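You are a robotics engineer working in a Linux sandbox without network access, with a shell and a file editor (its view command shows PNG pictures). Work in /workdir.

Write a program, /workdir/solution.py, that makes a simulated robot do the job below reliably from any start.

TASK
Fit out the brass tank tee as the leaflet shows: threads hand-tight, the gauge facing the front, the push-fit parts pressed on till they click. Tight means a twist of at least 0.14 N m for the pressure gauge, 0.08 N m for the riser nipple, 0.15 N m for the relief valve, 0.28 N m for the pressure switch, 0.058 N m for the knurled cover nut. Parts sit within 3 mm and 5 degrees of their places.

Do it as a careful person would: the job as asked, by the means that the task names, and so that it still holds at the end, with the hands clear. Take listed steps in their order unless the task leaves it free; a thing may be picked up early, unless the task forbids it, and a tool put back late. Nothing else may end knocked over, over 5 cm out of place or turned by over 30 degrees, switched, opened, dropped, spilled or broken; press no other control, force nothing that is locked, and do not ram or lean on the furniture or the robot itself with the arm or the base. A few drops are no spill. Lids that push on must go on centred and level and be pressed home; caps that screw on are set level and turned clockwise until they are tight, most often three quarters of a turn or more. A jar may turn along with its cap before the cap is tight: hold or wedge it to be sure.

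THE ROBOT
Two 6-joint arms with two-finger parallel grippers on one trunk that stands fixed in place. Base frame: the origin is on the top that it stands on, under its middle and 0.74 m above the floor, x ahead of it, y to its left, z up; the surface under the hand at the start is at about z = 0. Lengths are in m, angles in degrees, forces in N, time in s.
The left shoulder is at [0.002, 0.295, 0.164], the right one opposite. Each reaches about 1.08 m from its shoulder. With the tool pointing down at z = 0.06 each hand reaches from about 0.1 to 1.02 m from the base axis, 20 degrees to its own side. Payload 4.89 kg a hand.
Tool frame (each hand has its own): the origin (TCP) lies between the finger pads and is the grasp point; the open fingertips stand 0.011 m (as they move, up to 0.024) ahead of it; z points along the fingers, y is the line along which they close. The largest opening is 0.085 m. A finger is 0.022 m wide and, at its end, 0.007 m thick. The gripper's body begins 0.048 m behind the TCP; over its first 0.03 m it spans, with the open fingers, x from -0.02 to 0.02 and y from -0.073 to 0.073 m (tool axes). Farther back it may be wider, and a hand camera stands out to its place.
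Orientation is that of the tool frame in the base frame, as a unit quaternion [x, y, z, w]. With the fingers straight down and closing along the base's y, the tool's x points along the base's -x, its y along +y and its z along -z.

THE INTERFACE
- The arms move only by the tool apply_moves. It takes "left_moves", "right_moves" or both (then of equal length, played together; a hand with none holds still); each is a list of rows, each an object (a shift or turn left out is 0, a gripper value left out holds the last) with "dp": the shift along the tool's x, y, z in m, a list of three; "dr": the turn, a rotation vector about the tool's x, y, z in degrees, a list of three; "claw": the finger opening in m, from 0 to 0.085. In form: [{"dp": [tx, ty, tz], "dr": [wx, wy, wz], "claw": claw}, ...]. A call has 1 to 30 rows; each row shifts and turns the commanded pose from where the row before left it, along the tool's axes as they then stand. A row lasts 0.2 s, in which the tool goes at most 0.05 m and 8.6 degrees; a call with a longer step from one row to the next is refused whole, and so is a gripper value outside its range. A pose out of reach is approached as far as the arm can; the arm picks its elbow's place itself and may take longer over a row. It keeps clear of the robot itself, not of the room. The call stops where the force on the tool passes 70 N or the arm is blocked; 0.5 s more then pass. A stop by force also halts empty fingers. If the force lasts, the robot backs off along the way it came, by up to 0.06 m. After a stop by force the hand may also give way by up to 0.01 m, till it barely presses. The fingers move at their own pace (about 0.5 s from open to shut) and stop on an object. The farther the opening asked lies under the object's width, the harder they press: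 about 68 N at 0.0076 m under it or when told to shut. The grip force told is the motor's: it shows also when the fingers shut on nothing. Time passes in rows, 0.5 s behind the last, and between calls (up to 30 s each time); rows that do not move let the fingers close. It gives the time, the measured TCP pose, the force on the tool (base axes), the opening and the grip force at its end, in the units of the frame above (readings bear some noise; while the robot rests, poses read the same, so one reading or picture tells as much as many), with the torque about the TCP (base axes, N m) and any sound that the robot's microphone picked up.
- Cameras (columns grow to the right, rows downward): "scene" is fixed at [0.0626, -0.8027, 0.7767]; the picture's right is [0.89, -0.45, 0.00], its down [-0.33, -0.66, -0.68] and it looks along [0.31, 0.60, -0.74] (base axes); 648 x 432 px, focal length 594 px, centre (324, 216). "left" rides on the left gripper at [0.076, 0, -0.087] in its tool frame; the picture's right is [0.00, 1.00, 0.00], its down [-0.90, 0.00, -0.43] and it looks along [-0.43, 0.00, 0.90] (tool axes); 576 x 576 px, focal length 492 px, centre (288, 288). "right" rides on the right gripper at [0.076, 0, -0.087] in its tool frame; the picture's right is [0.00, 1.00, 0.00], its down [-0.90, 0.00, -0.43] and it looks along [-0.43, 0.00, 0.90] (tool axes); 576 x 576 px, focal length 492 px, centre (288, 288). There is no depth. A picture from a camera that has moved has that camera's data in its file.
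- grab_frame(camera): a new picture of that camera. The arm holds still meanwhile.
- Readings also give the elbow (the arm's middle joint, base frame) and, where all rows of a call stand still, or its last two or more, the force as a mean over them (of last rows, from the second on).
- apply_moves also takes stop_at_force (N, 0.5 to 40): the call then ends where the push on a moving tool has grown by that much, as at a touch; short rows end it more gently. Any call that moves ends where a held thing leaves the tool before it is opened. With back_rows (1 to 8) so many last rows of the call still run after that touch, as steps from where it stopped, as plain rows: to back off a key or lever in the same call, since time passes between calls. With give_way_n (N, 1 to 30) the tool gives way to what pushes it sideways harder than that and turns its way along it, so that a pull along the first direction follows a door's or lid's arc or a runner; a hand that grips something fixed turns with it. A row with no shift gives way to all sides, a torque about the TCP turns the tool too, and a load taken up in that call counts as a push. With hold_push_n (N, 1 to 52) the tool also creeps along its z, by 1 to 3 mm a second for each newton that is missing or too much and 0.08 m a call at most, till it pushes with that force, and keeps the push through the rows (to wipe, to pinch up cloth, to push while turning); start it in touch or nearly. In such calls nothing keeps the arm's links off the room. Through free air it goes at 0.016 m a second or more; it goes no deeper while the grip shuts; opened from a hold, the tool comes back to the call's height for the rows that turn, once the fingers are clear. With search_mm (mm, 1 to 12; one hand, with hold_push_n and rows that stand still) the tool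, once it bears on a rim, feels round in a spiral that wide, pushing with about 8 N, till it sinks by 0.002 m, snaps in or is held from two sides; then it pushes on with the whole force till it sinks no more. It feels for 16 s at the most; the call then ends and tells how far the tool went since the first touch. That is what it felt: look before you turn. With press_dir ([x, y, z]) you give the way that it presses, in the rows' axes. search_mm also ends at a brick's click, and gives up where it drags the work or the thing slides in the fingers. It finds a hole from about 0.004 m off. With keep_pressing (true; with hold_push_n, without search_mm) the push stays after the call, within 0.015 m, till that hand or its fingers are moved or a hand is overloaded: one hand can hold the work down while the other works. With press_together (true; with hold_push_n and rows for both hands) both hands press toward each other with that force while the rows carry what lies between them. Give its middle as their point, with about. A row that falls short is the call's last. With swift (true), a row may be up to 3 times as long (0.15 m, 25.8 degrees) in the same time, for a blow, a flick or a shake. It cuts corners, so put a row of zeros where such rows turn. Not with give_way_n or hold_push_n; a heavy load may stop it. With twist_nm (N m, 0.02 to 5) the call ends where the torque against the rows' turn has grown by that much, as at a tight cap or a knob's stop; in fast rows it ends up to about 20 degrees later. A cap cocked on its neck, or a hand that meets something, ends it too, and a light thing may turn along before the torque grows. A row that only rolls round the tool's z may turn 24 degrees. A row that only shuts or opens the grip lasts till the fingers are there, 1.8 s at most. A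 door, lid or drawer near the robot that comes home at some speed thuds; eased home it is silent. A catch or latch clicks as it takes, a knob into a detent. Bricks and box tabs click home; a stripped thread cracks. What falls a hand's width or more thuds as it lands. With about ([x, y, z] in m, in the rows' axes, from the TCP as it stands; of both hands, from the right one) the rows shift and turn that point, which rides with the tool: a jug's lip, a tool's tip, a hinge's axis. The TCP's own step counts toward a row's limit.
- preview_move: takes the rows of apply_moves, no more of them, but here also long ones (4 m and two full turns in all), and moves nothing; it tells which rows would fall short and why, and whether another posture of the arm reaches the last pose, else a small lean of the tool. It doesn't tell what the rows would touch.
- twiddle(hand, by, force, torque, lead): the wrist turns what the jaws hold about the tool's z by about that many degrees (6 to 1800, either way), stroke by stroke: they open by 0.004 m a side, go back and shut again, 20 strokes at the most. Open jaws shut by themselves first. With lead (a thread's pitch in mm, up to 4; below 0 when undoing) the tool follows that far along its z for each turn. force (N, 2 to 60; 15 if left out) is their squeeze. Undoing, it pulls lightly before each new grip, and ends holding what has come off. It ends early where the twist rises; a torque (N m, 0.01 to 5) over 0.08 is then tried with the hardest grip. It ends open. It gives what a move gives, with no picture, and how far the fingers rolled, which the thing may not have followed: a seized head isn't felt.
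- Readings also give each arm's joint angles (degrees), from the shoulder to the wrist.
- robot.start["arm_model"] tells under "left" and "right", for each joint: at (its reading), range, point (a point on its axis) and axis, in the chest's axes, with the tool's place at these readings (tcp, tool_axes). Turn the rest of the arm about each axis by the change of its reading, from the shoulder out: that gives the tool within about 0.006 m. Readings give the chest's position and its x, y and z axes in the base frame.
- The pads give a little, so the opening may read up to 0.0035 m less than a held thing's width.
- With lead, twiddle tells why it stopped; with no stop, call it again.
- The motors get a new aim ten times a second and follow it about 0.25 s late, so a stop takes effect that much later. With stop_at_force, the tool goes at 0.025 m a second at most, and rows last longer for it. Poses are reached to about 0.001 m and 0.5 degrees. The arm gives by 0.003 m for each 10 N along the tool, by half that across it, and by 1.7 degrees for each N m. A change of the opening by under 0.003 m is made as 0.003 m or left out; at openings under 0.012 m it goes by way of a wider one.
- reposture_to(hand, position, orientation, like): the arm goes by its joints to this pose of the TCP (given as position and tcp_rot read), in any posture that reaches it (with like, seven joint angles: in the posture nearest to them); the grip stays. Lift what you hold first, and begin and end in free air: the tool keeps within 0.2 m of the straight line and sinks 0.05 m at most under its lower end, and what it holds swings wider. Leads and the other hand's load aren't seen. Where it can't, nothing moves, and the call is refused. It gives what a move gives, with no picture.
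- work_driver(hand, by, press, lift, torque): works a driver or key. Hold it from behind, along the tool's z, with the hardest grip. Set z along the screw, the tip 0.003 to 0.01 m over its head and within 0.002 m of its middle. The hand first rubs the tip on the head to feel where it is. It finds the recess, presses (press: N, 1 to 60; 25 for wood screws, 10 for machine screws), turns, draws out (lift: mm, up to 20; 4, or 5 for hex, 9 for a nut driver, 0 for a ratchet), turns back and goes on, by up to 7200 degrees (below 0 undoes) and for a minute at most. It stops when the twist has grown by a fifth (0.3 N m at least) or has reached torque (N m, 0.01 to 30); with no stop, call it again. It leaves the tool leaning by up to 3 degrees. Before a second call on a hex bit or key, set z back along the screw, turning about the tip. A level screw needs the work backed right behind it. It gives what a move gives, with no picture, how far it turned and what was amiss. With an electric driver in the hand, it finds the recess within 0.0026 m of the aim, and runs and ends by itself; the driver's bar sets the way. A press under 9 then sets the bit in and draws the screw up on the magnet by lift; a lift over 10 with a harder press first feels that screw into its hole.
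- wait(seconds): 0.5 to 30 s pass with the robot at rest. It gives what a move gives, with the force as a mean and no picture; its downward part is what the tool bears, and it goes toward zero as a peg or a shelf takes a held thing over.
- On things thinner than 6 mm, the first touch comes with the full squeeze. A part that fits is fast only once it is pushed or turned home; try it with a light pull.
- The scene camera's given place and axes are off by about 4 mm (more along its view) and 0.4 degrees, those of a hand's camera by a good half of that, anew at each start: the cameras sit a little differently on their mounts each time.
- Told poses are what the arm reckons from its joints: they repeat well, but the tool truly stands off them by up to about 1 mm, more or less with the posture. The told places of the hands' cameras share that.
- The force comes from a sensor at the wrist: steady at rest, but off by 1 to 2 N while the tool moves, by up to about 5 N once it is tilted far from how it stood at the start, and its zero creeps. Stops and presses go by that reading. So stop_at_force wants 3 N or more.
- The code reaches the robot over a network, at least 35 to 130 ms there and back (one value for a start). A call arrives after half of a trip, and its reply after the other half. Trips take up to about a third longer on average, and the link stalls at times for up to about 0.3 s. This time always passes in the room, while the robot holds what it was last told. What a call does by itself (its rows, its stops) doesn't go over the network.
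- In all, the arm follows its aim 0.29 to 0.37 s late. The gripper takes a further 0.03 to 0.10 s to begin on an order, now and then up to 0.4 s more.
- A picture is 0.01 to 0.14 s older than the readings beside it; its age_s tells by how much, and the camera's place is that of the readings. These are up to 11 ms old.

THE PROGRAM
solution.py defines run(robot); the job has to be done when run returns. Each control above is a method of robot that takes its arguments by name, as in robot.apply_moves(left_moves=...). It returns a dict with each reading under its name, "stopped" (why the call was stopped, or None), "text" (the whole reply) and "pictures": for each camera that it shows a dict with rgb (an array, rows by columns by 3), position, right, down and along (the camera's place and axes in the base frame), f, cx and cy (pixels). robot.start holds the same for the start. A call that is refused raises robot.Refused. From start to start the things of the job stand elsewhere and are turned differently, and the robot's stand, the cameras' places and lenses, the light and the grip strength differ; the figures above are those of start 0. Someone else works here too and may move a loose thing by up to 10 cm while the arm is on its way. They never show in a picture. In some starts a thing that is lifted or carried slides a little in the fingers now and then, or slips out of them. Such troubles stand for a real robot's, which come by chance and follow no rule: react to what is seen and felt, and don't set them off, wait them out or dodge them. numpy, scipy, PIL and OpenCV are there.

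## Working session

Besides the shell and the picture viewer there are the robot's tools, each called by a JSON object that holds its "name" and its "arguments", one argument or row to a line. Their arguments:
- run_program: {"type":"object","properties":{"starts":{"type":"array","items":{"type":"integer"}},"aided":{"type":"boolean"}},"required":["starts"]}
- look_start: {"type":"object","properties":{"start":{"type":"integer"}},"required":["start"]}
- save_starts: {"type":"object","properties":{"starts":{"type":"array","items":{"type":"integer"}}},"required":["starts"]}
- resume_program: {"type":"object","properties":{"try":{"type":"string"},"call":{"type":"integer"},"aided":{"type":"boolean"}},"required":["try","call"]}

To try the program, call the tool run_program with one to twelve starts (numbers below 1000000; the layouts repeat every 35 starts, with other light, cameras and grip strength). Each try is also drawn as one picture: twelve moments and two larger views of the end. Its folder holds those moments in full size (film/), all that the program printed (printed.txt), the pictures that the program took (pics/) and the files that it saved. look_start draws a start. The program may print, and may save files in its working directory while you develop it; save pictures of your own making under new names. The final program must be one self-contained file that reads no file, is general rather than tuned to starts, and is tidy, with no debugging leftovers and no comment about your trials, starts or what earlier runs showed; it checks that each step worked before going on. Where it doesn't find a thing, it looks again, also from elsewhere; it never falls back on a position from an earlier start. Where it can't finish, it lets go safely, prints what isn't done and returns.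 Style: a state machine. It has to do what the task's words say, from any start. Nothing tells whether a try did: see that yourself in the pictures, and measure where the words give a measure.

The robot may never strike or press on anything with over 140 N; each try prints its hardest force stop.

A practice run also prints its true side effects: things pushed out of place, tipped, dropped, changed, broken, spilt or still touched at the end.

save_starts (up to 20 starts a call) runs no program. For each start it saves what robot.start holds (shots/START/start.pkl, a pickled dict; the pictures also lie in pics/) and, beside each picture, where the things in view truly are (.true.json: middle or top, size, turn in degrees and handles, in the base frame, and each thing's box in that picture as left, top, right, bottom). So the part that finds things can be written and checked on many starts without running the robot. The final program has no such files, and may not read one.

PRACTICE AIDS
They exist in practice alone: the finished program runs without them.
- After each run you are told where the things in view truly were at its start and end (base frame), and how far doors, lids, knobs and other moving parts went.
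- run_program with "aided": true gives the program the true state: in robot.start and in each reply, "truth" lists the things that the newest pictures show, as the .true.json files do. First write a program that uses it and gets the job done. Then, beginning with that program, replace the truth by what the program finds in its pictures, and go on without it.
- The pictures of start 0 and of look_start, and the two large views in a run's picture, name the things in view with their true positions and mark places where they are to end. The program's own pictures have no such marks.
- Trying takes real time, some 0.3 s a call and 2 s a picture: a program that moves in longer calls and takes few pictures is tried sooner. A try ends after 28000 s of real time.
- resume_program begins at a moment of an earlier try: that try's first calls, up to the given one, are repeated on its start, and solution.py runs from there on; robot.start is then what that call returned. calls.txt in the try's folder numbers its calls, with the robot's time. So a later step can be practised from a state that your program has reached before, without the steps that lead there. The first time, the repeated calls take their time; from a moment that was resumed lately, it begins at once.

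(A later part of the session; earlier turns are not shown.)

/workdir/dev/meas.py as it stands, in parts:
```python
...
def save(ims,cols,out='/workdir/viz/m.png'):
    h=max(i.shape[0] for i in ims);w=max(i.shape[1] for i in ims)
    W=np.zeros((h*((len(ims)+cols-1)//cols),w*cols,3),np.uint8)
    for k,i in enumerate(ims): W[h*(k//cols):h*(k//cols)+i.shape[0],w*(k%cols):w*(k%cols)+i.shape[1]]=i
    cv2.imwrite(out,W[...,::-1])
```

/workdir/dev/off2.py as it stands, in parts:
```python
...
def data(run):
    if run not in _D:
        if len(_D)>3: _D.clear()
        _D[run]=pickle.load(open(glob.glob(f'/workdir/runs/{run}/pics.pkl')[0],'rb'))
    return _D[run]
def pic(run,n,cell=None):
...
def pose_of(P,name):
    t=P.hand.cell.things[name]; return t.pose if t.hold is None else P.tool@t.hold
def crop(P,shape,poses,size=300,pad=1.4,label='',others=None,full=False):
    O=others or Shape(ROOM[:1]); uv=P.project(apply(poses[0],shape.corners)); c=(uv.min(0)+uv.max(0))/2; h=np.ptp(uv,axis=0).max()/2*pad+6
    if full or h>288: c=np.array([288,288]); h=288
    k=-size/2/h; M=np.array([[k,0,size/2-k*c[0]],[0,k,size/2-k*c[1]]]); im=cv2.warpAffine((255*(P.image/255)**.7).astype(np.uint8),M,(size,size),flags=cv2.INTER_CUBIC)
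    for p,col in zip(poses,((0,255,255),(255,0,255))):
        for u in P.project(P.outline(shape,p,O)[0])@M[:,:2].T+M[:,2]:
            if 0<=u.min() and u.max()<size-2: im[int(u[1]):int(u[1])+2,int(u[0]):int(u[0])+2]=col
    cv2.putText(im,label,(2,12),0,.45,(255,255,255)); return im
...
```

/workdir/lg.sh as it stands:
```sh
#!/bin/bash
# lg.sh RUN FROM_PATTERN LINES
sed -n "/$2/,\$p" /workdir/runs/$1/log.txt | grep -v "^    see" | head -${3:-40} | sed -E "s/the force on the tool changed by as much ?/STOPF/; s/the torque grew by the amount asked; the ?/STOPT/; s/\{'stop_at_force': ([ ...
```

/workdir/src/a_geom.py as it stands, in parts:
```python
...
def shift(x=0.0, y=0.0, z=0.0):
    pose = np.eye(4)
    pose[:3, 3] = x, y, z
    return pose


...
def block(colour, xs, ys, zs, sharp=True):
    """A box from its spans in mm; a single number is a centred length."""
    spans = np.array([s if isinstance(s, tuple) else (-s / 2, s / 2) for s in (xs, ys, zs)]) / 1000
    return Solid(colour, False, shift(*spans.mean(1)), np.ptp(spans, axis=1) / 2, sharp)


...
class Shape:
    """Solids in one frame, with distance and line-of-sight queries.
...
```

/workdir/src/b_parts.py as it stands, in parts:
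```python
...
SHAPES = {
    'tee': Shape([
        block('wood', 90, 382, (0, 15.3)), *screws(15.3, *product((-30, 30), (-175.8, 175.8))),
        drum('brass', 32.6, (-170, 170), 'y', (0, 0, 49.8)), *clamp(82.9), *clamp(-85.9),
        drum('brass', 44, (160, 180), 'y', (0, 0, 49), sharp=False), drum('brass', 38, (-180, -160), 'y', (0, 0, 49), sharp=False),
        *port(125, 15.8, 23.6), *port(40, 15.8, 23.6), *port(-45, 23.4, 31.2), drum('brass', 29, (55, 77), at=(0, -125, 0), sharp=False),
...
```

{"name": "run_program", "arguments": {
  "starts": [420,422,427,432,439,445],
  "aided": true
}}

```text
start 420: the program ran to its end; ended at 3342 s after 1226 calls; force stops 0; side effects: tt riser was dropped, not set down; tt relief was dropped, not set down; tt switch was dropped, not set down; tt cover was dropped, not set down; picture: runs/049_start420/film.png
truly, at the start (base frame, m): switch cover middle [0.445, -0.39, 0.026], turned 22.0 degrees; pressure gauge middle [0.266, 0.09, 0.067], turned -90.0 degrees; relief valve middle [0.423, 0.09, 0.067], turned -90.0 degrees; riser nipple middle [0.346, 0.09, 0.057], turned -90.0 degrees; pressure switch middle [0.296, -0.49, 0.064], turned -90.0 degrees; knurled cover nut middle [0.497, -0.492, 0.008], turned -83.0 degrees; push-fit ball valve middle [0.42, 0.299, 0.019], turned 95.0 degrees; blue pipe stub middle [0.411, -0.49, 0.061], turned -90.0 degrees; push-fit end cap middle [0.136, -0.108, 0.016], turned 101.0 degrees; leaflet middle [0.635, -0.249, 0.133], turned -95.0 degrees
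truly, at the end (base frame, m): switch cover middle [0.317, -0.16, 0.218], turned 90.0 degrees; pressure gauge middle [0.317, -0.075, 0.11], turned -90.0 degrees; relief valve middle [0.313, -0.245, 0.109], turned -90.0 degrees; pressure switch middle [0.316, -0.16, 0.208], turned -90.0 degrees; knurled cover nut middle [0.316, -0.16, 0.252], turned -75.0 degrees; push-fit ball valve middle [0.308, -0.325, 0.124], turned -91.0 degrees; blue pipe stub middle [0.316, -0.325, 0.195], turned -27.0 degrees; push-fit end cap middle [0.316, -0.325, 0.241], turned -36.0 degrees; leaflet middle [0.637, -0.248, 0.133], turned -95.0 degrees
pressure gauge: the gauge slipped out of the fingers
pressure gauge: the gauge is no longer where it was
riser nipple: the nipple slipped out of the fingers
riser nipple: the fingers met something
riser nipple: its thread did not catch
riser nipple: the nipple slipped out of the fingers
riser nipple: its thread did not catch
riser nipple: its thread did not catch
riser nipple: its thread did not catch
riser nipple: the nipple slipped out of the fingers
relief valve: the relief slipped out of the fingers
pressure switch: the switch slipped out of the fingers
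switch cover: the cover slipped out of the fingers
knurled cover nut: the nut slipped out of the fingers
ball valve: the valve slipped out of the fingers
blue pipe: the pipe slipped out of the fingers
end cap: the cap slipped out of the fingers
end cap: the cap slipped out of the fingers
All parts are fitted.

start 422: the program ran to its end; ended at 3467 s after 1194 calls; force stops 0; side effects: tt valve was dropped, not set down; tt switch was dropped, not set down; tt end was dropped, not set down; picture: runs/049_start422/film.png
truly, at the start (base frame, m): pressure gauge middle [0.217, 0.19, 0.067], turned -90.0 degrees; relief valve middle [0.373, 0.19, 0.067], turned -90.0 degrees; riser nipple middle [0.296, 0.19, 0.057], turned -90.0 degrees; pressure switch middle [0.246, -0.39, 0.064], turned -90.0 degrees; knurled cover nut middle [0.34, -0.52, 0.008], turned 102.0 degrees; push-fit ball valve middle [0.121, 0.037, 0.019], turned 169.0 degrees; blue pipe stub middle [0.361, -0.39, 0.061], turned -90.0 degrees; push-fit end cap middle [0.291, 0.308, 0.016], turned -51.0 degrees; leaflet middle [0.601, -0.069, 0.133], turned -74.0 degrees
truly, at the end (base frame, m): switch cover middle [0.266, -0.061, 0.218], turned -89.0 degrees; pressure gauge middle [0.267, 0.025, 0.11], turned -90.0 degrees; relief valve middle [0.263, -0.145, 0.109], turned -90.0 degrees; riser nipple middle [0.266, -0.06, 0.122], turned -90.0 degrees; pressure switch middle [0.266, -0.06, 0.208], turned 91.0 degrees; knurled cover nut middle [0.266, -0.06, 0.252], turned -113.0 degrees; push-fit ball valve middle [0.258, -0.225, 0.124], turned -90.0 degrees; blue pipe stub middle [0.266, -0.225, 0.195], turned -169.0 degrees; push-fit end cap middle [0.266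, -0.225, 0.241], turned -62.0 degrees
pressure gauge: the gauge slipped out of the fingers
riser nipple: the nipple slipped out of the fingers
relief valve: the relief slipped out of the fingers
pressure switch: the switch slipped out of the fingers
pressure switch: it was not found
pressure switch: the right arm did not get there: out of reach
switch cover: the cover slipped out of the fingers
knurled cover nut: the nut slipped out of the fingers
ball valve: the valve slipped out of the fingers
blue pipe: the pipe slipped out of the fingers
end cap: the cap slipped out of the fingers
All parts are fitted.

start 427: the program ran to its end; ended at 1839 s after 733 calls; force stops 0; side effects: none; picture: runs/049_start427/film.png
truly, at the start (base frame, m): switch cover middle [0.41, -0.52, 0.026], turned -149.0 degrees; relief valve middle [0.423, 0.24, 0.067], turned -90.0 degrees; riser nipple middle [0.346, 0.24, 0.057], turned -90.0 degrees; pressure switch middle [0.296, -0.34, 0.064], turned -90.0 degrees; push-fit ball valve middle [0.543, 0.234, 0.019], turned -96.0 degrees; blue pipe stub middle [0.411, -0.34, 0.061], turned -90.0 degrees; push-fit end cap middle [0.55, 0.16, 0.016], turned -118.0 degrees; leaflet middle [0.602, -0.134, 0.133], turned -84.0 degrees
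truly, at the end (base frame, m): switch cover middle [0.41, -0.52, 0.026], turned -149.0 degrees; pressure gauge middle [0.317, 0.075, 0.11], turned -90.0 degrees; relief valve middle [0.423, 0.24, 0.067], turned -90.0 degrees; riser nipple middle [0.32, -0.01, 0.117], turned -167.0 degrees; pressure switch middle [0.296, -0.34, 0.064], turned -90.0 degrees; push-fit ball valve middle [0.543, 0.234, 0.019], turned -96.0 degrees; blue pipe stub middle [0.411, -0.34, 0.061], turned -90.0 degrees; push-fit end cap middle [0.49, 0.169, 0.016], turned -118.0 degrees
pressure gauge: the gauge slipped out of the fingers
riser nipple: the nipple slipped out of the fingers
riser nipple: its thread did not catch
riser nipple: its thread did not catch
riser nipple: its thread did not catch
riser nipple: its thread did not catch
riser nipple: its thread did not catch
riser nipple: its thread did not catch
riser nipple: its thread did not catch
riser nipple: its thread did not catch
riser nipple: its thread did not catch
riser nipple: its thread did not catch
riser nipple: it did not come tight
Not done: riser nipple, relief valve, pressure switch, switch cover, knurled cover nut, ball valve, blue pipe, end cap

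start 432: the program ran to its end; ended at 4429 s after 1215 calls; force stops 0; side effects: none; picture: runs/049_start432/film.png
truly, at the start (base frame, m): switch cover middle [0.544, -0.428, 0.026], turned -162.0 degrees; pressure gauge middle [0.267, 0.19, 0.067], turned -90.0 degrees; relief valve middle [0.423, 0.19, 0.067], turned -90.0 degrees; riser nipple middle [0.346, 0.19, 0.057], turned -90.0 degrees; pressure switch middle [0.296, -0.39, 0.064], turned -90.0 degrees; knurled cover nut middle [0.477, -0.299, 0.008], turned 82.0 degrees; blue pipe stub middle [0.411, -0.39, 0.061], turned -90.0 degrees; push-fit end cap middle [0.194, 0.114, 0.016], turned 170.0 degrees; leaflet middle [0.645, -0.115, 0.133], turned -77.0 degrees
truly, at the end (base frame, m): switch cover middle [0.544, -0.428, 0.026], turned -162.0 degrees; pressure gauge middle [0.317, 0.025, 0.11], turned -90.0 degrees; relief valve middle [0.313, -0.145, 0.109], turned -90.0 degrees; riser nipple middle [0.316, -0.06, 0.122], turned -91.0 degrees; pressure switch middle [0.276, -0.603, 0.028], turned -8.0 degrees; knurled cover nut middle [0.477, -0.299, 0.008], turned 82.0 degrees; push-fit ball valve middle [0.008, 0.176, 0.019], turned 175.0 degrees; blue pipe stub middle [0.411, -0.39, 0.061], turned -90.0 degrees; push-fit end cap middle [0.194, 0.114, 0.016], turned 170.0 degrees
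pressure gauge: the gauge slipped out of the fingers
riser nipple: the nipple slipped out of the fingers
relief valve: the relief slipped out of the fingers
relief valve: apply_moves was refused: row 1 steps farther than a row can; nothing moved
pressure switch: the switch slipped out of the fingers
pressure switch: the fingers met something
pressure switch: the fingers met something
pressure switch: it was not found
pressure switch: the fingers met something
pressure switch: it was not found
pressure switch: it was not found
pressure switch: the fingers met something
Not done: pressure switch, switch cover, knurled cover nut, ball valve, blue pipe, end cap

start 439: the program ran to its end; ended at 2765 s after 825 calls; force stops 0; side effects: none; picture: runs/049_start439/film.png
truly, at the start (base frame, m): switch cover middle [0.296, -0.58, 0.026], turned -139.0 degrees; pressure gauge middle [0.266, 0.14, 0.067], turned -90.0 degrees; relief valve middle [0.423, 0.14, 0.067], turned -90.0 degrees; riser nipple middle [0.346, 0.14, 0.057], turned -90.0 degrees; knurled cover nut middle [0.421, -0.242, 0.008], turned -71.0 degrees; push-fit ball valve middle [0.169, 0.025, 0.019], turned -165.0 degrees; push-fit end cap middle [0.158, 0.188, 0.016], turned 144.0 degrees; leaflet middle [0.626, -0.09, 0.133], turned -97.0 degrees
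truly, at the end (base frame, m): switch cover middle [0.296, -0.58, 0.026], turned -139.0 degrees; pressure gauge middle [0.317, -0.025, 0.11], turned -90.0 degrees; relief valve middle [0.313, -0.195, 0.109], turned -90.0 degrees; riser nipple middle [0.316, -0.11, 0.122], turned -135.0 degrees; pressure switch middle [0.3, -0.367, 0.048], turned 12.0 degrees; knurled cover nut middle [0.421, -0.242, 0.008], turned -71.0 degrees; push-fit ball valve middle [0.158, 0.027, 0.019], turned 142.0 degrees; blue pipe stub middle [0.411, -0.44, 0.061], turned -90.0 degrees; push-fit end cap middle [0.158, 0.188, 0.016], turned 144.0 degrees
pressure gauge: the gauge slipped out of the fingers
pressure gauge: the gauge is no longer where it was
pressure gauge: the gauge is no longer where it was
riser nipple: the nipple slipped out of the fingers
relief valve: the relief slipped out of the fingers
pressure switch: the switch slipped out of the fingers
pressure switch: it was not found
pressure switch: it was not found
pressure switch: it was not found
pressure switch: it was not found
Not done: pressure switch, switch cover, knurled cover nut, ball valve, blue pipe, end cap

start 445: the program ran to its end; ended at 4756 s after 1225 calls; force stops 0; side effects: none; picture: runs/049_start445/film.png
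truly, at the start (base frame, m): switch cover middle [0.462, -0.506, 0.026], turned 7.0 degrees; pressure gauge middle [0.267, 0.24, 0.067], turned -90.0 degrees; relief valve middle [0.423, 0.24, 0.067], turned -90.0 degrees; riser nipple middle [0.346, 0.24, 0.057], turned -90.0 degrees; pressure switch middle [0.296, -0.34, 0.064], turned -90.0 degrees; push-fit ball valve middle [0.363, 0.51, 0.019], turned 75.0 degrees; blue pipe stub middle [0.411, -0.34, 0.061], turned -90.0 degrees; leaflet middle [0.575, -0.041, 0.133], turned -103.0 degrees
truly, at the end (base frame, m): switch cover middle [0.462, -0.506, 0.026], turned 7.0 degrees; pressure gauge middle [0.317, 0.075, 0.11], turned -90.0 degrees; relief valve middle [0.53, 0.161, 0.014], turned -9.0 degrees; riser nipple middle [0.316, -0.01, 0.122], turned 83.0 degrees; pressure switch middle [0.296, -0.34, 0.064], turned -90.0 degrees; push-fit ball valve middle [0.363, 0.51, 0.019], turned 75.0 degrees; blue pipe stub middle [0.411, -0.34, 0.061], turned -90.0 degrees
pressure gauge: the gauge slipped out of the fingers
pressure gauge: it was not found
riser nipple: the nipple slipped out of the fingers
riser nipple: the nipple slipped out of the fingers
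riser nipple: the nipple slipped out of the fingers
relief valve: the relief slipped out of the fingers
relief valve: no grip reaches it
relief valve: no grip reaches it
relief valve: no grip reaches it
relief valve: no grip reaches it
Not done: relief valve, pressure switch, switch cover, knurled cover nut, ball valve, blue pipe, end cap
```

```bash
cd /workdir; for r in 420 422 427 432 439 445; do echo "== $r"; grep -E "^(start_thread nipple|slide_on pipe|tighten nipple|press pipe)|inhand" runs/049_start$r/log.txt | grep -B1 -E "^(start_thread|slide_on)" | grep -o -E "^(start_thread|slide_on) [a-z]+|true.*" | paste - - | cut -c1-100 | head -7; done; ./lg.sh 049_start427 "^start_thread nipple" 14 150; grep -A12 "^tighten nipple" runs/049_start427/log.txt | cut -c1-150; tail -5 runs/049_start427/log.txt | cut -c1-200
```

```text
== 420
true [0.316, -0.16, 0.191] y-90 t0 z0.14	start_thread nipple
true [0.317, -0.159, 0.192] y-171 t180 z0.141	start_thread nipple
true [0.317, -0.16, 0.191] y-119 t180 z0.141	start_thread nipple
true [0.316, -0.16, 0.194] y152 t179 z0.143	start_thread nipple
true [0.316, -0.16, 0.192] y-80 t0 z0.141	start_thread nipple
true [0.316, -0.325, 0.265] y60 t1 z0.21	slide_on pipe
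== 422
true [0.266, -0.059, 0.192] y1 t1 z0.141	start_thread nipple
true [0.266, -0.225, 0.265] y-79 t0 z0.21	slide_on pipe
== 427
true [0.316, -0.009, 0.192] y-53 t180 z0.141	start_thread nipple
true [0.315, -0.008, 0.193] y-104 t180 z0.142	start_thread nipple
true [0.317, -0.01, 0.192] y-15 t180 z0.142	start_thread nipple
true [0.316, -0.01, 0.193] y-14 t180 z0.142	start_thread nipple
true [0.313, -0.009, 0.193] y-45 t180 z0.142	start_thread nipple
true [0.316, -0.009, 0.194] y45 t180 z0.143	start_thread nipple
true [0.314, -0.008, 0.192] y-179 t180 z0.141	start_thread nipple
== 432
true [0.316, -0.061, 0.192] y0 t0 z0.141	start_thread nipple
== 439
true [0.317, -0.109, 0.191] y-45 t0 z0.14	start_thread nipple
== 445
true [0.316, -0.009, 0.192] y173 t0 z0.141	start_thread nipple
start_thread nipple left t=590 real=784 lag0.0 h49.7 w0.0133
 . l {hold_push_n: 8} p[0.3172,-0.0113,0.169] r-1.3 F[1.5,-0.1,0.3] M-0.01 w0.0133 
 . l t0.3 p[0.3168,-0.0118,0.1687] r-15.0 F[1.1,0.2,0.8] M-0.01 w0.0133 
 . l {search: 8} p[0.3177,-0.0131,0.1541] r-1.6 F[-1.5,3.4,9.2] M0.02 w0.0133 ["left joints allow a turn about the tools z of: [170.0,-170.0]",: [0.00
 . l t0.3 p[0.3176,-0.0143,0.154] r-15.4 F[-0.7,3.2,8.1] M0.0 w0.0133 
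SETBACK start_thread its thread did not catch w0.0133 true [0.317,-0.013,0.14] y-74 t176 z0.089
recover nipple left t=628 real=833 lag-14.6 h17.2 w0.0133
carry nipple left t=633 real=838 lag285.3 h170.2 w0.0133
 inhand 55 L0.77 s0.89 [-1.6 0.3 -0.7] [-0.2 2.9 0. ] [363.3 400.3 71.1] y-119.9 up[ 0.03 -0.04 1. ] true [0.367,0.4,0.121] y1 t176 z0.07
set_down nipple left t=640 real=848 lag0.2 h50.2 w0.0133
 . l f4 p[0.3671,0.3993,0.0876] r-7.0 F[1.1,0.3,1.9] M0.0 w0.0133 STOPF
 fit 56 L0.71 s0.82 [-0. 0.4 0. ] [ 0. -0. 0.] [366.5 400.2 0. ] y-120.0  true [0.367,0.399,0.051] y1 t180 z0.0
find nipple left t=649 real=857 
choose_grip nipple None t=649 real=857 
tighten nipple right t=1596 real=2173 lag-12.9 h4.2 w0.0133
    . r {'twist_nm': 0.12} p[0.3175, -0.0118, 0.164] r-156.4 F[0.0, 0.5, 0.5] M0.0 w0.0133 the torque grew by the amount asked; the 
    . r {'twist_nm': 1.0} p[0.3175, -0.0118, 0.164] r-156.1 F[0.1, 0.0, 0.3] M0.0 w0.0133  
    . r {'twist_nm': 1.0} p[0.3175, -0.0118, 0.164] r-155.3 F[0.0, -0.3, 0.4] M0.0 w0.0133  
    . r {'twist_nm': 1.0} p[0.3175, -0.0118, 0.164] r-154.8 F[0.1, -0.1, 0.5] M-0.01 w0.0133  
    . r {'twist_nm': 1.0} p[0.3175, -0.0118, 0.1639] r-154.3 F[0.0, 0.5, 0.2] M0.01 w0.0133  
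    . r {'twist_nm': 1.0} p[0.3175, -0.0118, 0.1639] r-153.8 F[-0.1, -0.2, 0.7] M0.01 w0.0133  
    . r {'twist_nm': 1.0} p[0.3175, -0.0118, 0.1639] r-152.9 F[-0.2, -0.1, 0.7] M-0.01 w0.0133  
    . r {'twist_nm': 1.0} p[0.3174, -0.0118, 0.1639] r-152.4 F[-0.1, -0.3, 0.1] M0.0 w0.0133  
    . r {'twist_nm': 1.0} p[0.3171, -0.0116, 0.1639] r-151.7 F[-1.8, 0.5, 0.4] M0.0 w0.0133  
    . r {'twist_nm': 1.0} p[0.3176, -0.0119, 0.1639] r-151.5 F[-2.8, 1.5, 0.5] M0.02 w0.0133  
    . r {'twist_nm': 1.0} p[0.3174, -0.0118, 0.1639] r-150.4 F[-0.9, 0.4, 0.6] M0.01 w0.0133  
    . r {'twist_nm': 1.0} p[0.3173, -0.0117, 0.1639] r-149.8 F[-0.2, -0.4, 0.4] M0.0 w0.0133  
    . r {'search': 5} p[0.3111, -0.0126, 0.1613] r-163.9 F[-0.3, -0.3, 1.2] M0.01 w0.0133 it sank and bears again, or is held from ["right joints allow a turn about the tool's z of: [340.0, -10.0]", '
    fit 106 L0.36 s0.46 [ 0.9 -0.3  0. ] [-0. -0. -0.] [319.1 -12.7  72.7] y137.4 up[-0. -0.  1.] true [0.32, -0.01, 0.117] y-77 t174 z0.066
find nipple right t=1827 real=2455 
finish nipple None t=1827 real=2455 
END {'cover': 'true [0.41, -0.52, 0.026] y-59 t0 z0.0', 'relief': 'true [0.423, 0.24, 0.067] y0 t0 z0.029', 'nipple': 'true [0.32, -0.01, 0.117] y-77 t174 z0.066', 'switch': 'true [0.296, -0.34, 0.064
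```

```bash
cd /workdir/dev; python3 - <<'E'
from off2 import *
D=data('049_start427')
print([(n,p['state'][0],p['known']['nipple']['tilt']) for n,p in enumerate(D['pics']) if p['state'] and p['state'][1]=='nipple'][:22])
E
```

```text
[(37, 'pick', 0), (38, 'pick', 0), (39, 'find', 90), (40, 'find', 90), (41, 'find', 90), (42, 'find', 90), (44, 'pick', 90), (45, 'pick', 90), (46, 'carry', 92), (47, 'set_down', 90), (48, 'pick', 90), (49, 'pick', 90), (50, 'carry', 179), (51, 'set_down', 180), (52, 'pick', 180), (53, 'pick', 180), (54, 'carry', 180), (55, 'carry', 176), (56, 'set_down', 180), (57, 'pick', 180), (58, 'pick', 180), (59, 'carry', 180)]
```

```bash
cd /workdir/dev; cat > m4.py <<'E'
from off2 import *
ims=[]
for run,ns in (('049_start427',(38,44,45,48,49,50,52,53)),):
    for n in ns:
        cell,P=pic(run,n); p=pose_of(P,'nipple'); im=crop(P,SHAPES['nipple'],[p],300,1.15,label=f"{n} {P.meta['known']['nipple']['tilt']}",others=Shape([block('wood',4000,4000,4000)])); ims.append(im)
save(ims,4)
E
python3 m4.py
```

```text
(no output)
```

View /workdir/viz/m.png

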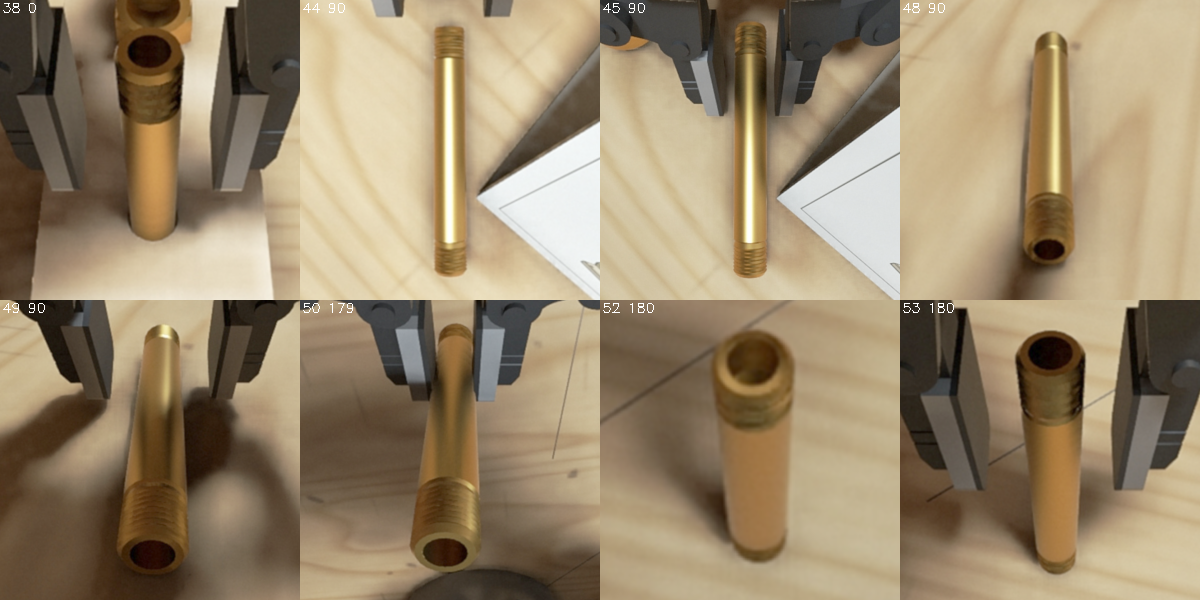

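```bash
cd /workdir; grep -h "SETBACK \(start_thread\|slide_on\|press\|tighten\)" runs/04[4-9]*/log.txt | cut -d' ' -f2-7 | sort | uniq -c;  grep -l "SETBACK \(start_thread\|slide_on\|press\|tighten\)" runs/04[4-9]*/log.txt; for r in 439 432 422; do echo == $r; sed -n '/^DROP switch/,$p' runs/049_start$r/log.txt | grep -E "^(SETBACK|  located|  NOT|shove|  plan|DROP cover)" | sed '/DROP cover/q' | head -24 | cut -c1-170| sed -E 's/ +/ /g'; done; sed -n '/^DROP switch/,$p' runs/049_start439/log.txt | grep -E "see|agreed" | head -24 | cut -c1-150
```

```text
     15 start_thread its thread did not catch
      1 start_thread the switch slipped out of
      1 tighten apply_moves was refused: row 1
      1 tighten it did not come tight
runs/044_start44/log.txt
runs/046_start359/log.txt
runs/049_start420/log.txt
runs/049_start427/log.txt
runs/049_start432/log.txt
== 439
SETBACK carry the switch slipped out of the fingers w0.0 true [0.3, -0.367, 0.048] y102 t93 z-0.002
 NOT FOUND switch False [ 296.6 -441.3 20. ] y-0.2 up[0. 0. 1.] true [0.3, -0.367, 0.048] y102 t93 z-0.002
SETBACK find it was not found None true [0.3, -0.367, 0.048] y102 t93 z-0.002
 NOT FOUND switch False [ 296.6 -441.3 20. ] y-0.2 up[0. 0. 1.] true [0.3, -0.367, 0.048] y102 t93 z-0.002
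SETBACK find it was not found None true [0.3, -0.367, 0.048] y102 t93 z-0.002
 NOT FOUND switch False [ 296.6 -441.3 20. ] y-0.2 up[0. 0. 1.] true [0.3, -0.367, 0.048] y102 t93 z-0.002
SETBACK find it was not found None true [0.3, -0.367, 0.048] y102 t93 z-0.002
 NOT FOUND switch False [ 296.6 -441.3 20. ] y-0.2 up[0. 0. 1.] true [0.3, -0.367, 0.048] y102 t93 z-0.002
SETBACK find it was not found None true [0.3, -0.367, 0.048] y102 t93 z-0.002
== 432
SETBACK carry the switch slipped out of the fingers w0.0 true [0.272, -0.403, 0.057] y46 t113 z0.014
 located switch 127 [ 299.8 -375. 73.7] y46.1 up[ 0.92 0.01 -0.4 ] true [0.272, -0.403, 0.057] y46 t113 z0.014
shove switch right t=1571 real=2179 
SETBACK shove the fingers met something w0.0 true [0.274, -0.428, 0.054] y60 t125 z0.006
 located switch 134 [ 291.9 -397.1 77.3] y-119.8 up[-0.82 -0. -0.57] true [0.274, -0.428, 0.054] y60 t125 z0.006
shove switch right t=1648 real=2326 
SETBACK shove the fingers met something w0.0 true [0.302, -0.496, 0.028] y100 t126 z-0.033
 NOT FOUND switch False [ 291.9 -397.1 77.3] y-119.8 up[-0.82 -0. -0.57] true [0.301, -0.496, 0.028] y100 t127 z-0.033
SETBACK find it was not found None true [0.301, -0.496, 0.028] y100 t127 z-0.033
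 located switch 228 [ 334.1 -490.1 51.4] y99.2 up[ 0.01 0.8 -0.6 ] true [0.301, -0.496, 0.028] y100 t127 z-0.033
shove switch right t=2594 real=3696 
SETBACK shove the fingers met something w0.0 true [0.278, -0.521, 0.028] y110 t127 z-0.033
 NOT FOUND switch False [ 334.1 -490.1 51.4] y99.2 up[ 0.01 0.8 -0.6 ] true [0.278, -0.521, 0.028] y110 t127 z-0.033
SETBACK find it was not found None true [0.278, -0.521, 0.028] y110 t127 z-0.033
 located switch 328 [ 309.9 -509.6 52.1] y-70.0 up[ 0. -0.8 -0.6] true [0.278, -0.521, 0.028] y110 t127 z-0.033
shove switch right t=3588 real=4965 
 NOT FOUND switch False [ 309.9 -609.6 52.1] y-70.0 up[ 0. -0.8 -0.6] true [0.275, -0.604, 0.028] y85 t127 z-0.033
SETBACK find it was not found None true [0.275, -0.604, 0.028] y85 t127 z-0.033
 located switch 409 [ 308.9 -607.5 52.6] y84.5 up[-0. 0.8 -0.61] true [0.275, -0.604, 0.028] y85 t127 z-0.033
shove switch right t=4380 real=5920 
SETBACK shove the fingers met something w0.0 true [0.275, -0.604, 0.028] y85 t127 z-0.033
== 422
SETBACK carry the switch slipped out of the fingers w0.0 true [0.445, -0.198, 0.019] y-157 t113 z-0.024
 NOT FOUND switch False [ 246.9 -390.3 20. ] y-0.1 up[ 0. -0. 1.] true [0.445, -0.198, 0.019] y-157 t113 z-0.024
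SETBACK find it was not found None true [0.445, -0.198, 0.019] y-157 t113 z-0.024
 located switch 152 [ 408.8 -213.6 35.7] y-157.4 up[ 0.92 -0. -0.4 ] true [0.445, -0.198, 0.019] y-157 t113 z-0.024
 plan False grip [ 4. -0. 40.] y180.0 up[-1. 0. -0.] goal [ 393.9 -182.7 35.7] y142.6 up[ 0.92 -0. -0.4 ]
 plan False grip [11.3 -0. 46.5] y180.0 up[-0.87 0. -0.5 ] goal [ 416.8 -150.1 0. ] y90.0 up[0. 0. 1.]
 plan True grip [ 0. 0. 48.] y-90.0 up[ 0. 0. -1.] goal [267. -59.9 164. ] y-0.1 up[0. 0. 1.]
SETBACK pick the right arm did not get there: out of reach w0.0639 true [0.416, -0.15, 0.044] y90 t0 z0.0
 plan True grip [ 0. 0. 48.] y-90.0 up[ 0. 0. -1.] goal [267. -59.9 164. ] y179.9 up[-0. -0. 1.]
 plan True grip [ 0. 0. 45.] y-90.0 up[ 0. 0. -1.] goal [267. -59.9 192. ] y-179.5 up[0. 0. 1.]
DROP cover [ 46. -155.9 151.9] y54.2 up[ 0. -0. -1.]
    see switch 73 ['0.29 [ 306 -411]', '0.28 [ 306 -411]', '0.18 [ 302 -335]'] 11.8s
    see switch 74 ['0.21 [ 306 -352]', '0.20 [ 309 -412]', '0.19 [ 305 -412]'] 6.8s
    see switch 75 ['0.37 [ 353 -422]', '0.33 [ 278 -431]', '0.31 [ 320 -400]'] 2.1s
    see switch 76 ['0.22 [ 271 -381]', '0.21 [ 305 -541]', '0.19 [ 317 -537]'] 6.9s
    see switch 77 ['0.28 [ 313 -408]', '0.28 [ 313 -408]', '0.22 [ 280 -400]'] 8.4s
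    see switch 78 ['0.21 [ 310 -411]', '0.21 [ 308 -412]', '0.16 [ 303 -419]'] 10.0s
    see switch 80 ['0.17 [ 341 -384]', '0.17 [ 341 -384]'] 9.5s
    see switch 81 ['0.30 [ 272 -406]', '0.28 [ 319 -400]', '0.21 [ 323 -397]'] 5.0s
    see switch 82 ['0.21 [ 310 -362]', '0.20 [ 310 -393]', '0.19 [ 310 -393]'] 12.0s
    see switch 83 ['0.29 [278 155]', '0.28 [417 154]', '0.28 [318 164]'] 3.6s
    see switch 84 ['0.17 [267 155]'] 8.6s
    see switch 85 ['0.26 [342 155]', '0.24 [329 138]', '0.22 [355 160]'] 11.5s
    see switch 86 ['0.33 [271 147]', '0.28 [281 157]', '0.20 [311 147]'] 7.6s
    see switch 88 ['0.33 [ 292 -396]', '0.26 [ 292 -398]', '0.25 [ 522 -291]'] 4.7s
    see switch 89 ['0.20 [ 311 -399]', '0.17 [ 315 -402]', '0.16 [ 313 -346]'] 7.0s
    see switch 90 ['0.32 [ 294 -476]', '0.30 [ 294 -493]', '0.30 [ 294 -493]'] 3.8s
    see switch 91 ['0.22 [ 359 -438]', '0.20 [ 340 -430]'] 6.9s
    see switch 92 ['0.33 [ 308 -369]', '0.32 [ 308 -369]', '0.24 [ 306 -548]'] 11.5s
    see switch 93 ['0.21 [ 329 -408]', '0.17 [ 328 -408]'] 9.3s
    see switch 94 ['0.23 [ 297 -403]', '0.20 [ 293 -388]', '0.17 [ 318 -336]'] 1.8s
    see switch 97 ['0.43 [ 297 -408]', '0.38 [ 297 -409]', '0.22 [ 306 -362]'] 2.0s
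    see switch 98 ['0.31 [ 306 -408]', '0.27 [ 298 -410]', '0.27 [ 303 -409]'] 6.9s
    agreed [98] ['0.33 [ 306.6 -408.4   25.7] y89.6 up[-0.99 -0.14 -0.07]', '0.29 [ 298.7 -409.7   26.9] y88.6 up[-0.99  0.07 -0.11]'] 3.2s
    see switch 99 ['0.21 [ 268 -363]', '0.18 [ 305 -409]', '0.18 [ 304 -410]'] 10.2s
```

```bash
cd /workdir/dev; cat > m5.py <<'E'
from off2 import *
# m5.py size cols RUN part n n n ... : crops around the true place
size,cols=int(sys.argv[1]),int(sys.argv[2]); ims=[]; A=sys.argv[3:]
for a in A:
    if 'start' in a: run=a; continue
    if not a.isdigit(): name=a; continue
    cell,P=pic(run,int(a)); k=P.meta['known'][name]; S=Shape([block('grey',130,130,60)])
    ims.append(crop(P,S,[shift(*k['centre'])],size,1.0,label=f"{run[-3:]} {a}",others=Shape([block('wood',4000,4000,4000)])))
save(ims,cols)
E
python3 m5.py 280 4 049_start439 switch 73 74 77 92 049_start432 127 134 228 328 409 049_start445 relief $(grep "located relief" ../runs/049_start445/log.txt | awk '{print $3}' | head -3); sed -n '/^DROP relief/,$p' ../runs/049_start445/log.txt | grep -E "^(SETBACK|  located|  NOT|shove|  plan|choose)" | head -9 | cut -c1-170| sed -E 's/ +/ /g'; python3 -c "
from off2 import *
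for r in SHAPES['switch'].rests: print(r[2].round(3))"
```

```text
SETBACK carry the relief slipped out of the fingers w0.0 true [0.51, 0.142, 0.014] y-104 t90 z0.0
 located relief 228 [504.1 105. 14.3] y-136.1 up[ 0.01 -1. -0.01] true [0.51, 0.142, 0.014] y-104 t90 z0.0
choose_grip relief None t=2552 real=3503 
shove relief right t=2552 real=3545 
 located relief 233 [523.3 125.1 13.9] y24.0 up[-0. -1. 0.] true [0.53, 0.161, 0.014] y81 t90 z0.0
choose_grip relief None t=2656 real=3662 
shove relief left t=2656 real=3723 
 located relief 237 [523.4 125. 13.8] y120.4 up[-0. -1. -0.] true [0.53, 0.161, 0.014] y81 t90 z0.0
choose_grip relief None t=2739 real=3825 
[0. 0. 1. 0.]
[ 0.943  0.    -0.333  0.034]
[-0.943  0.    -0.333  0.034]
[0.688 0.    0.726 0.007]
[-0.688  0.     0.726  0.007]
[0.    0.476 0.88  0.005]
[ 0.    -0.476  0.88   0.005]
[ 0.    -0.802 -0.598  0.054]
[ 0.     0.802 -0.598  0.054]
[-0.     0.    -1.     0.088]
```

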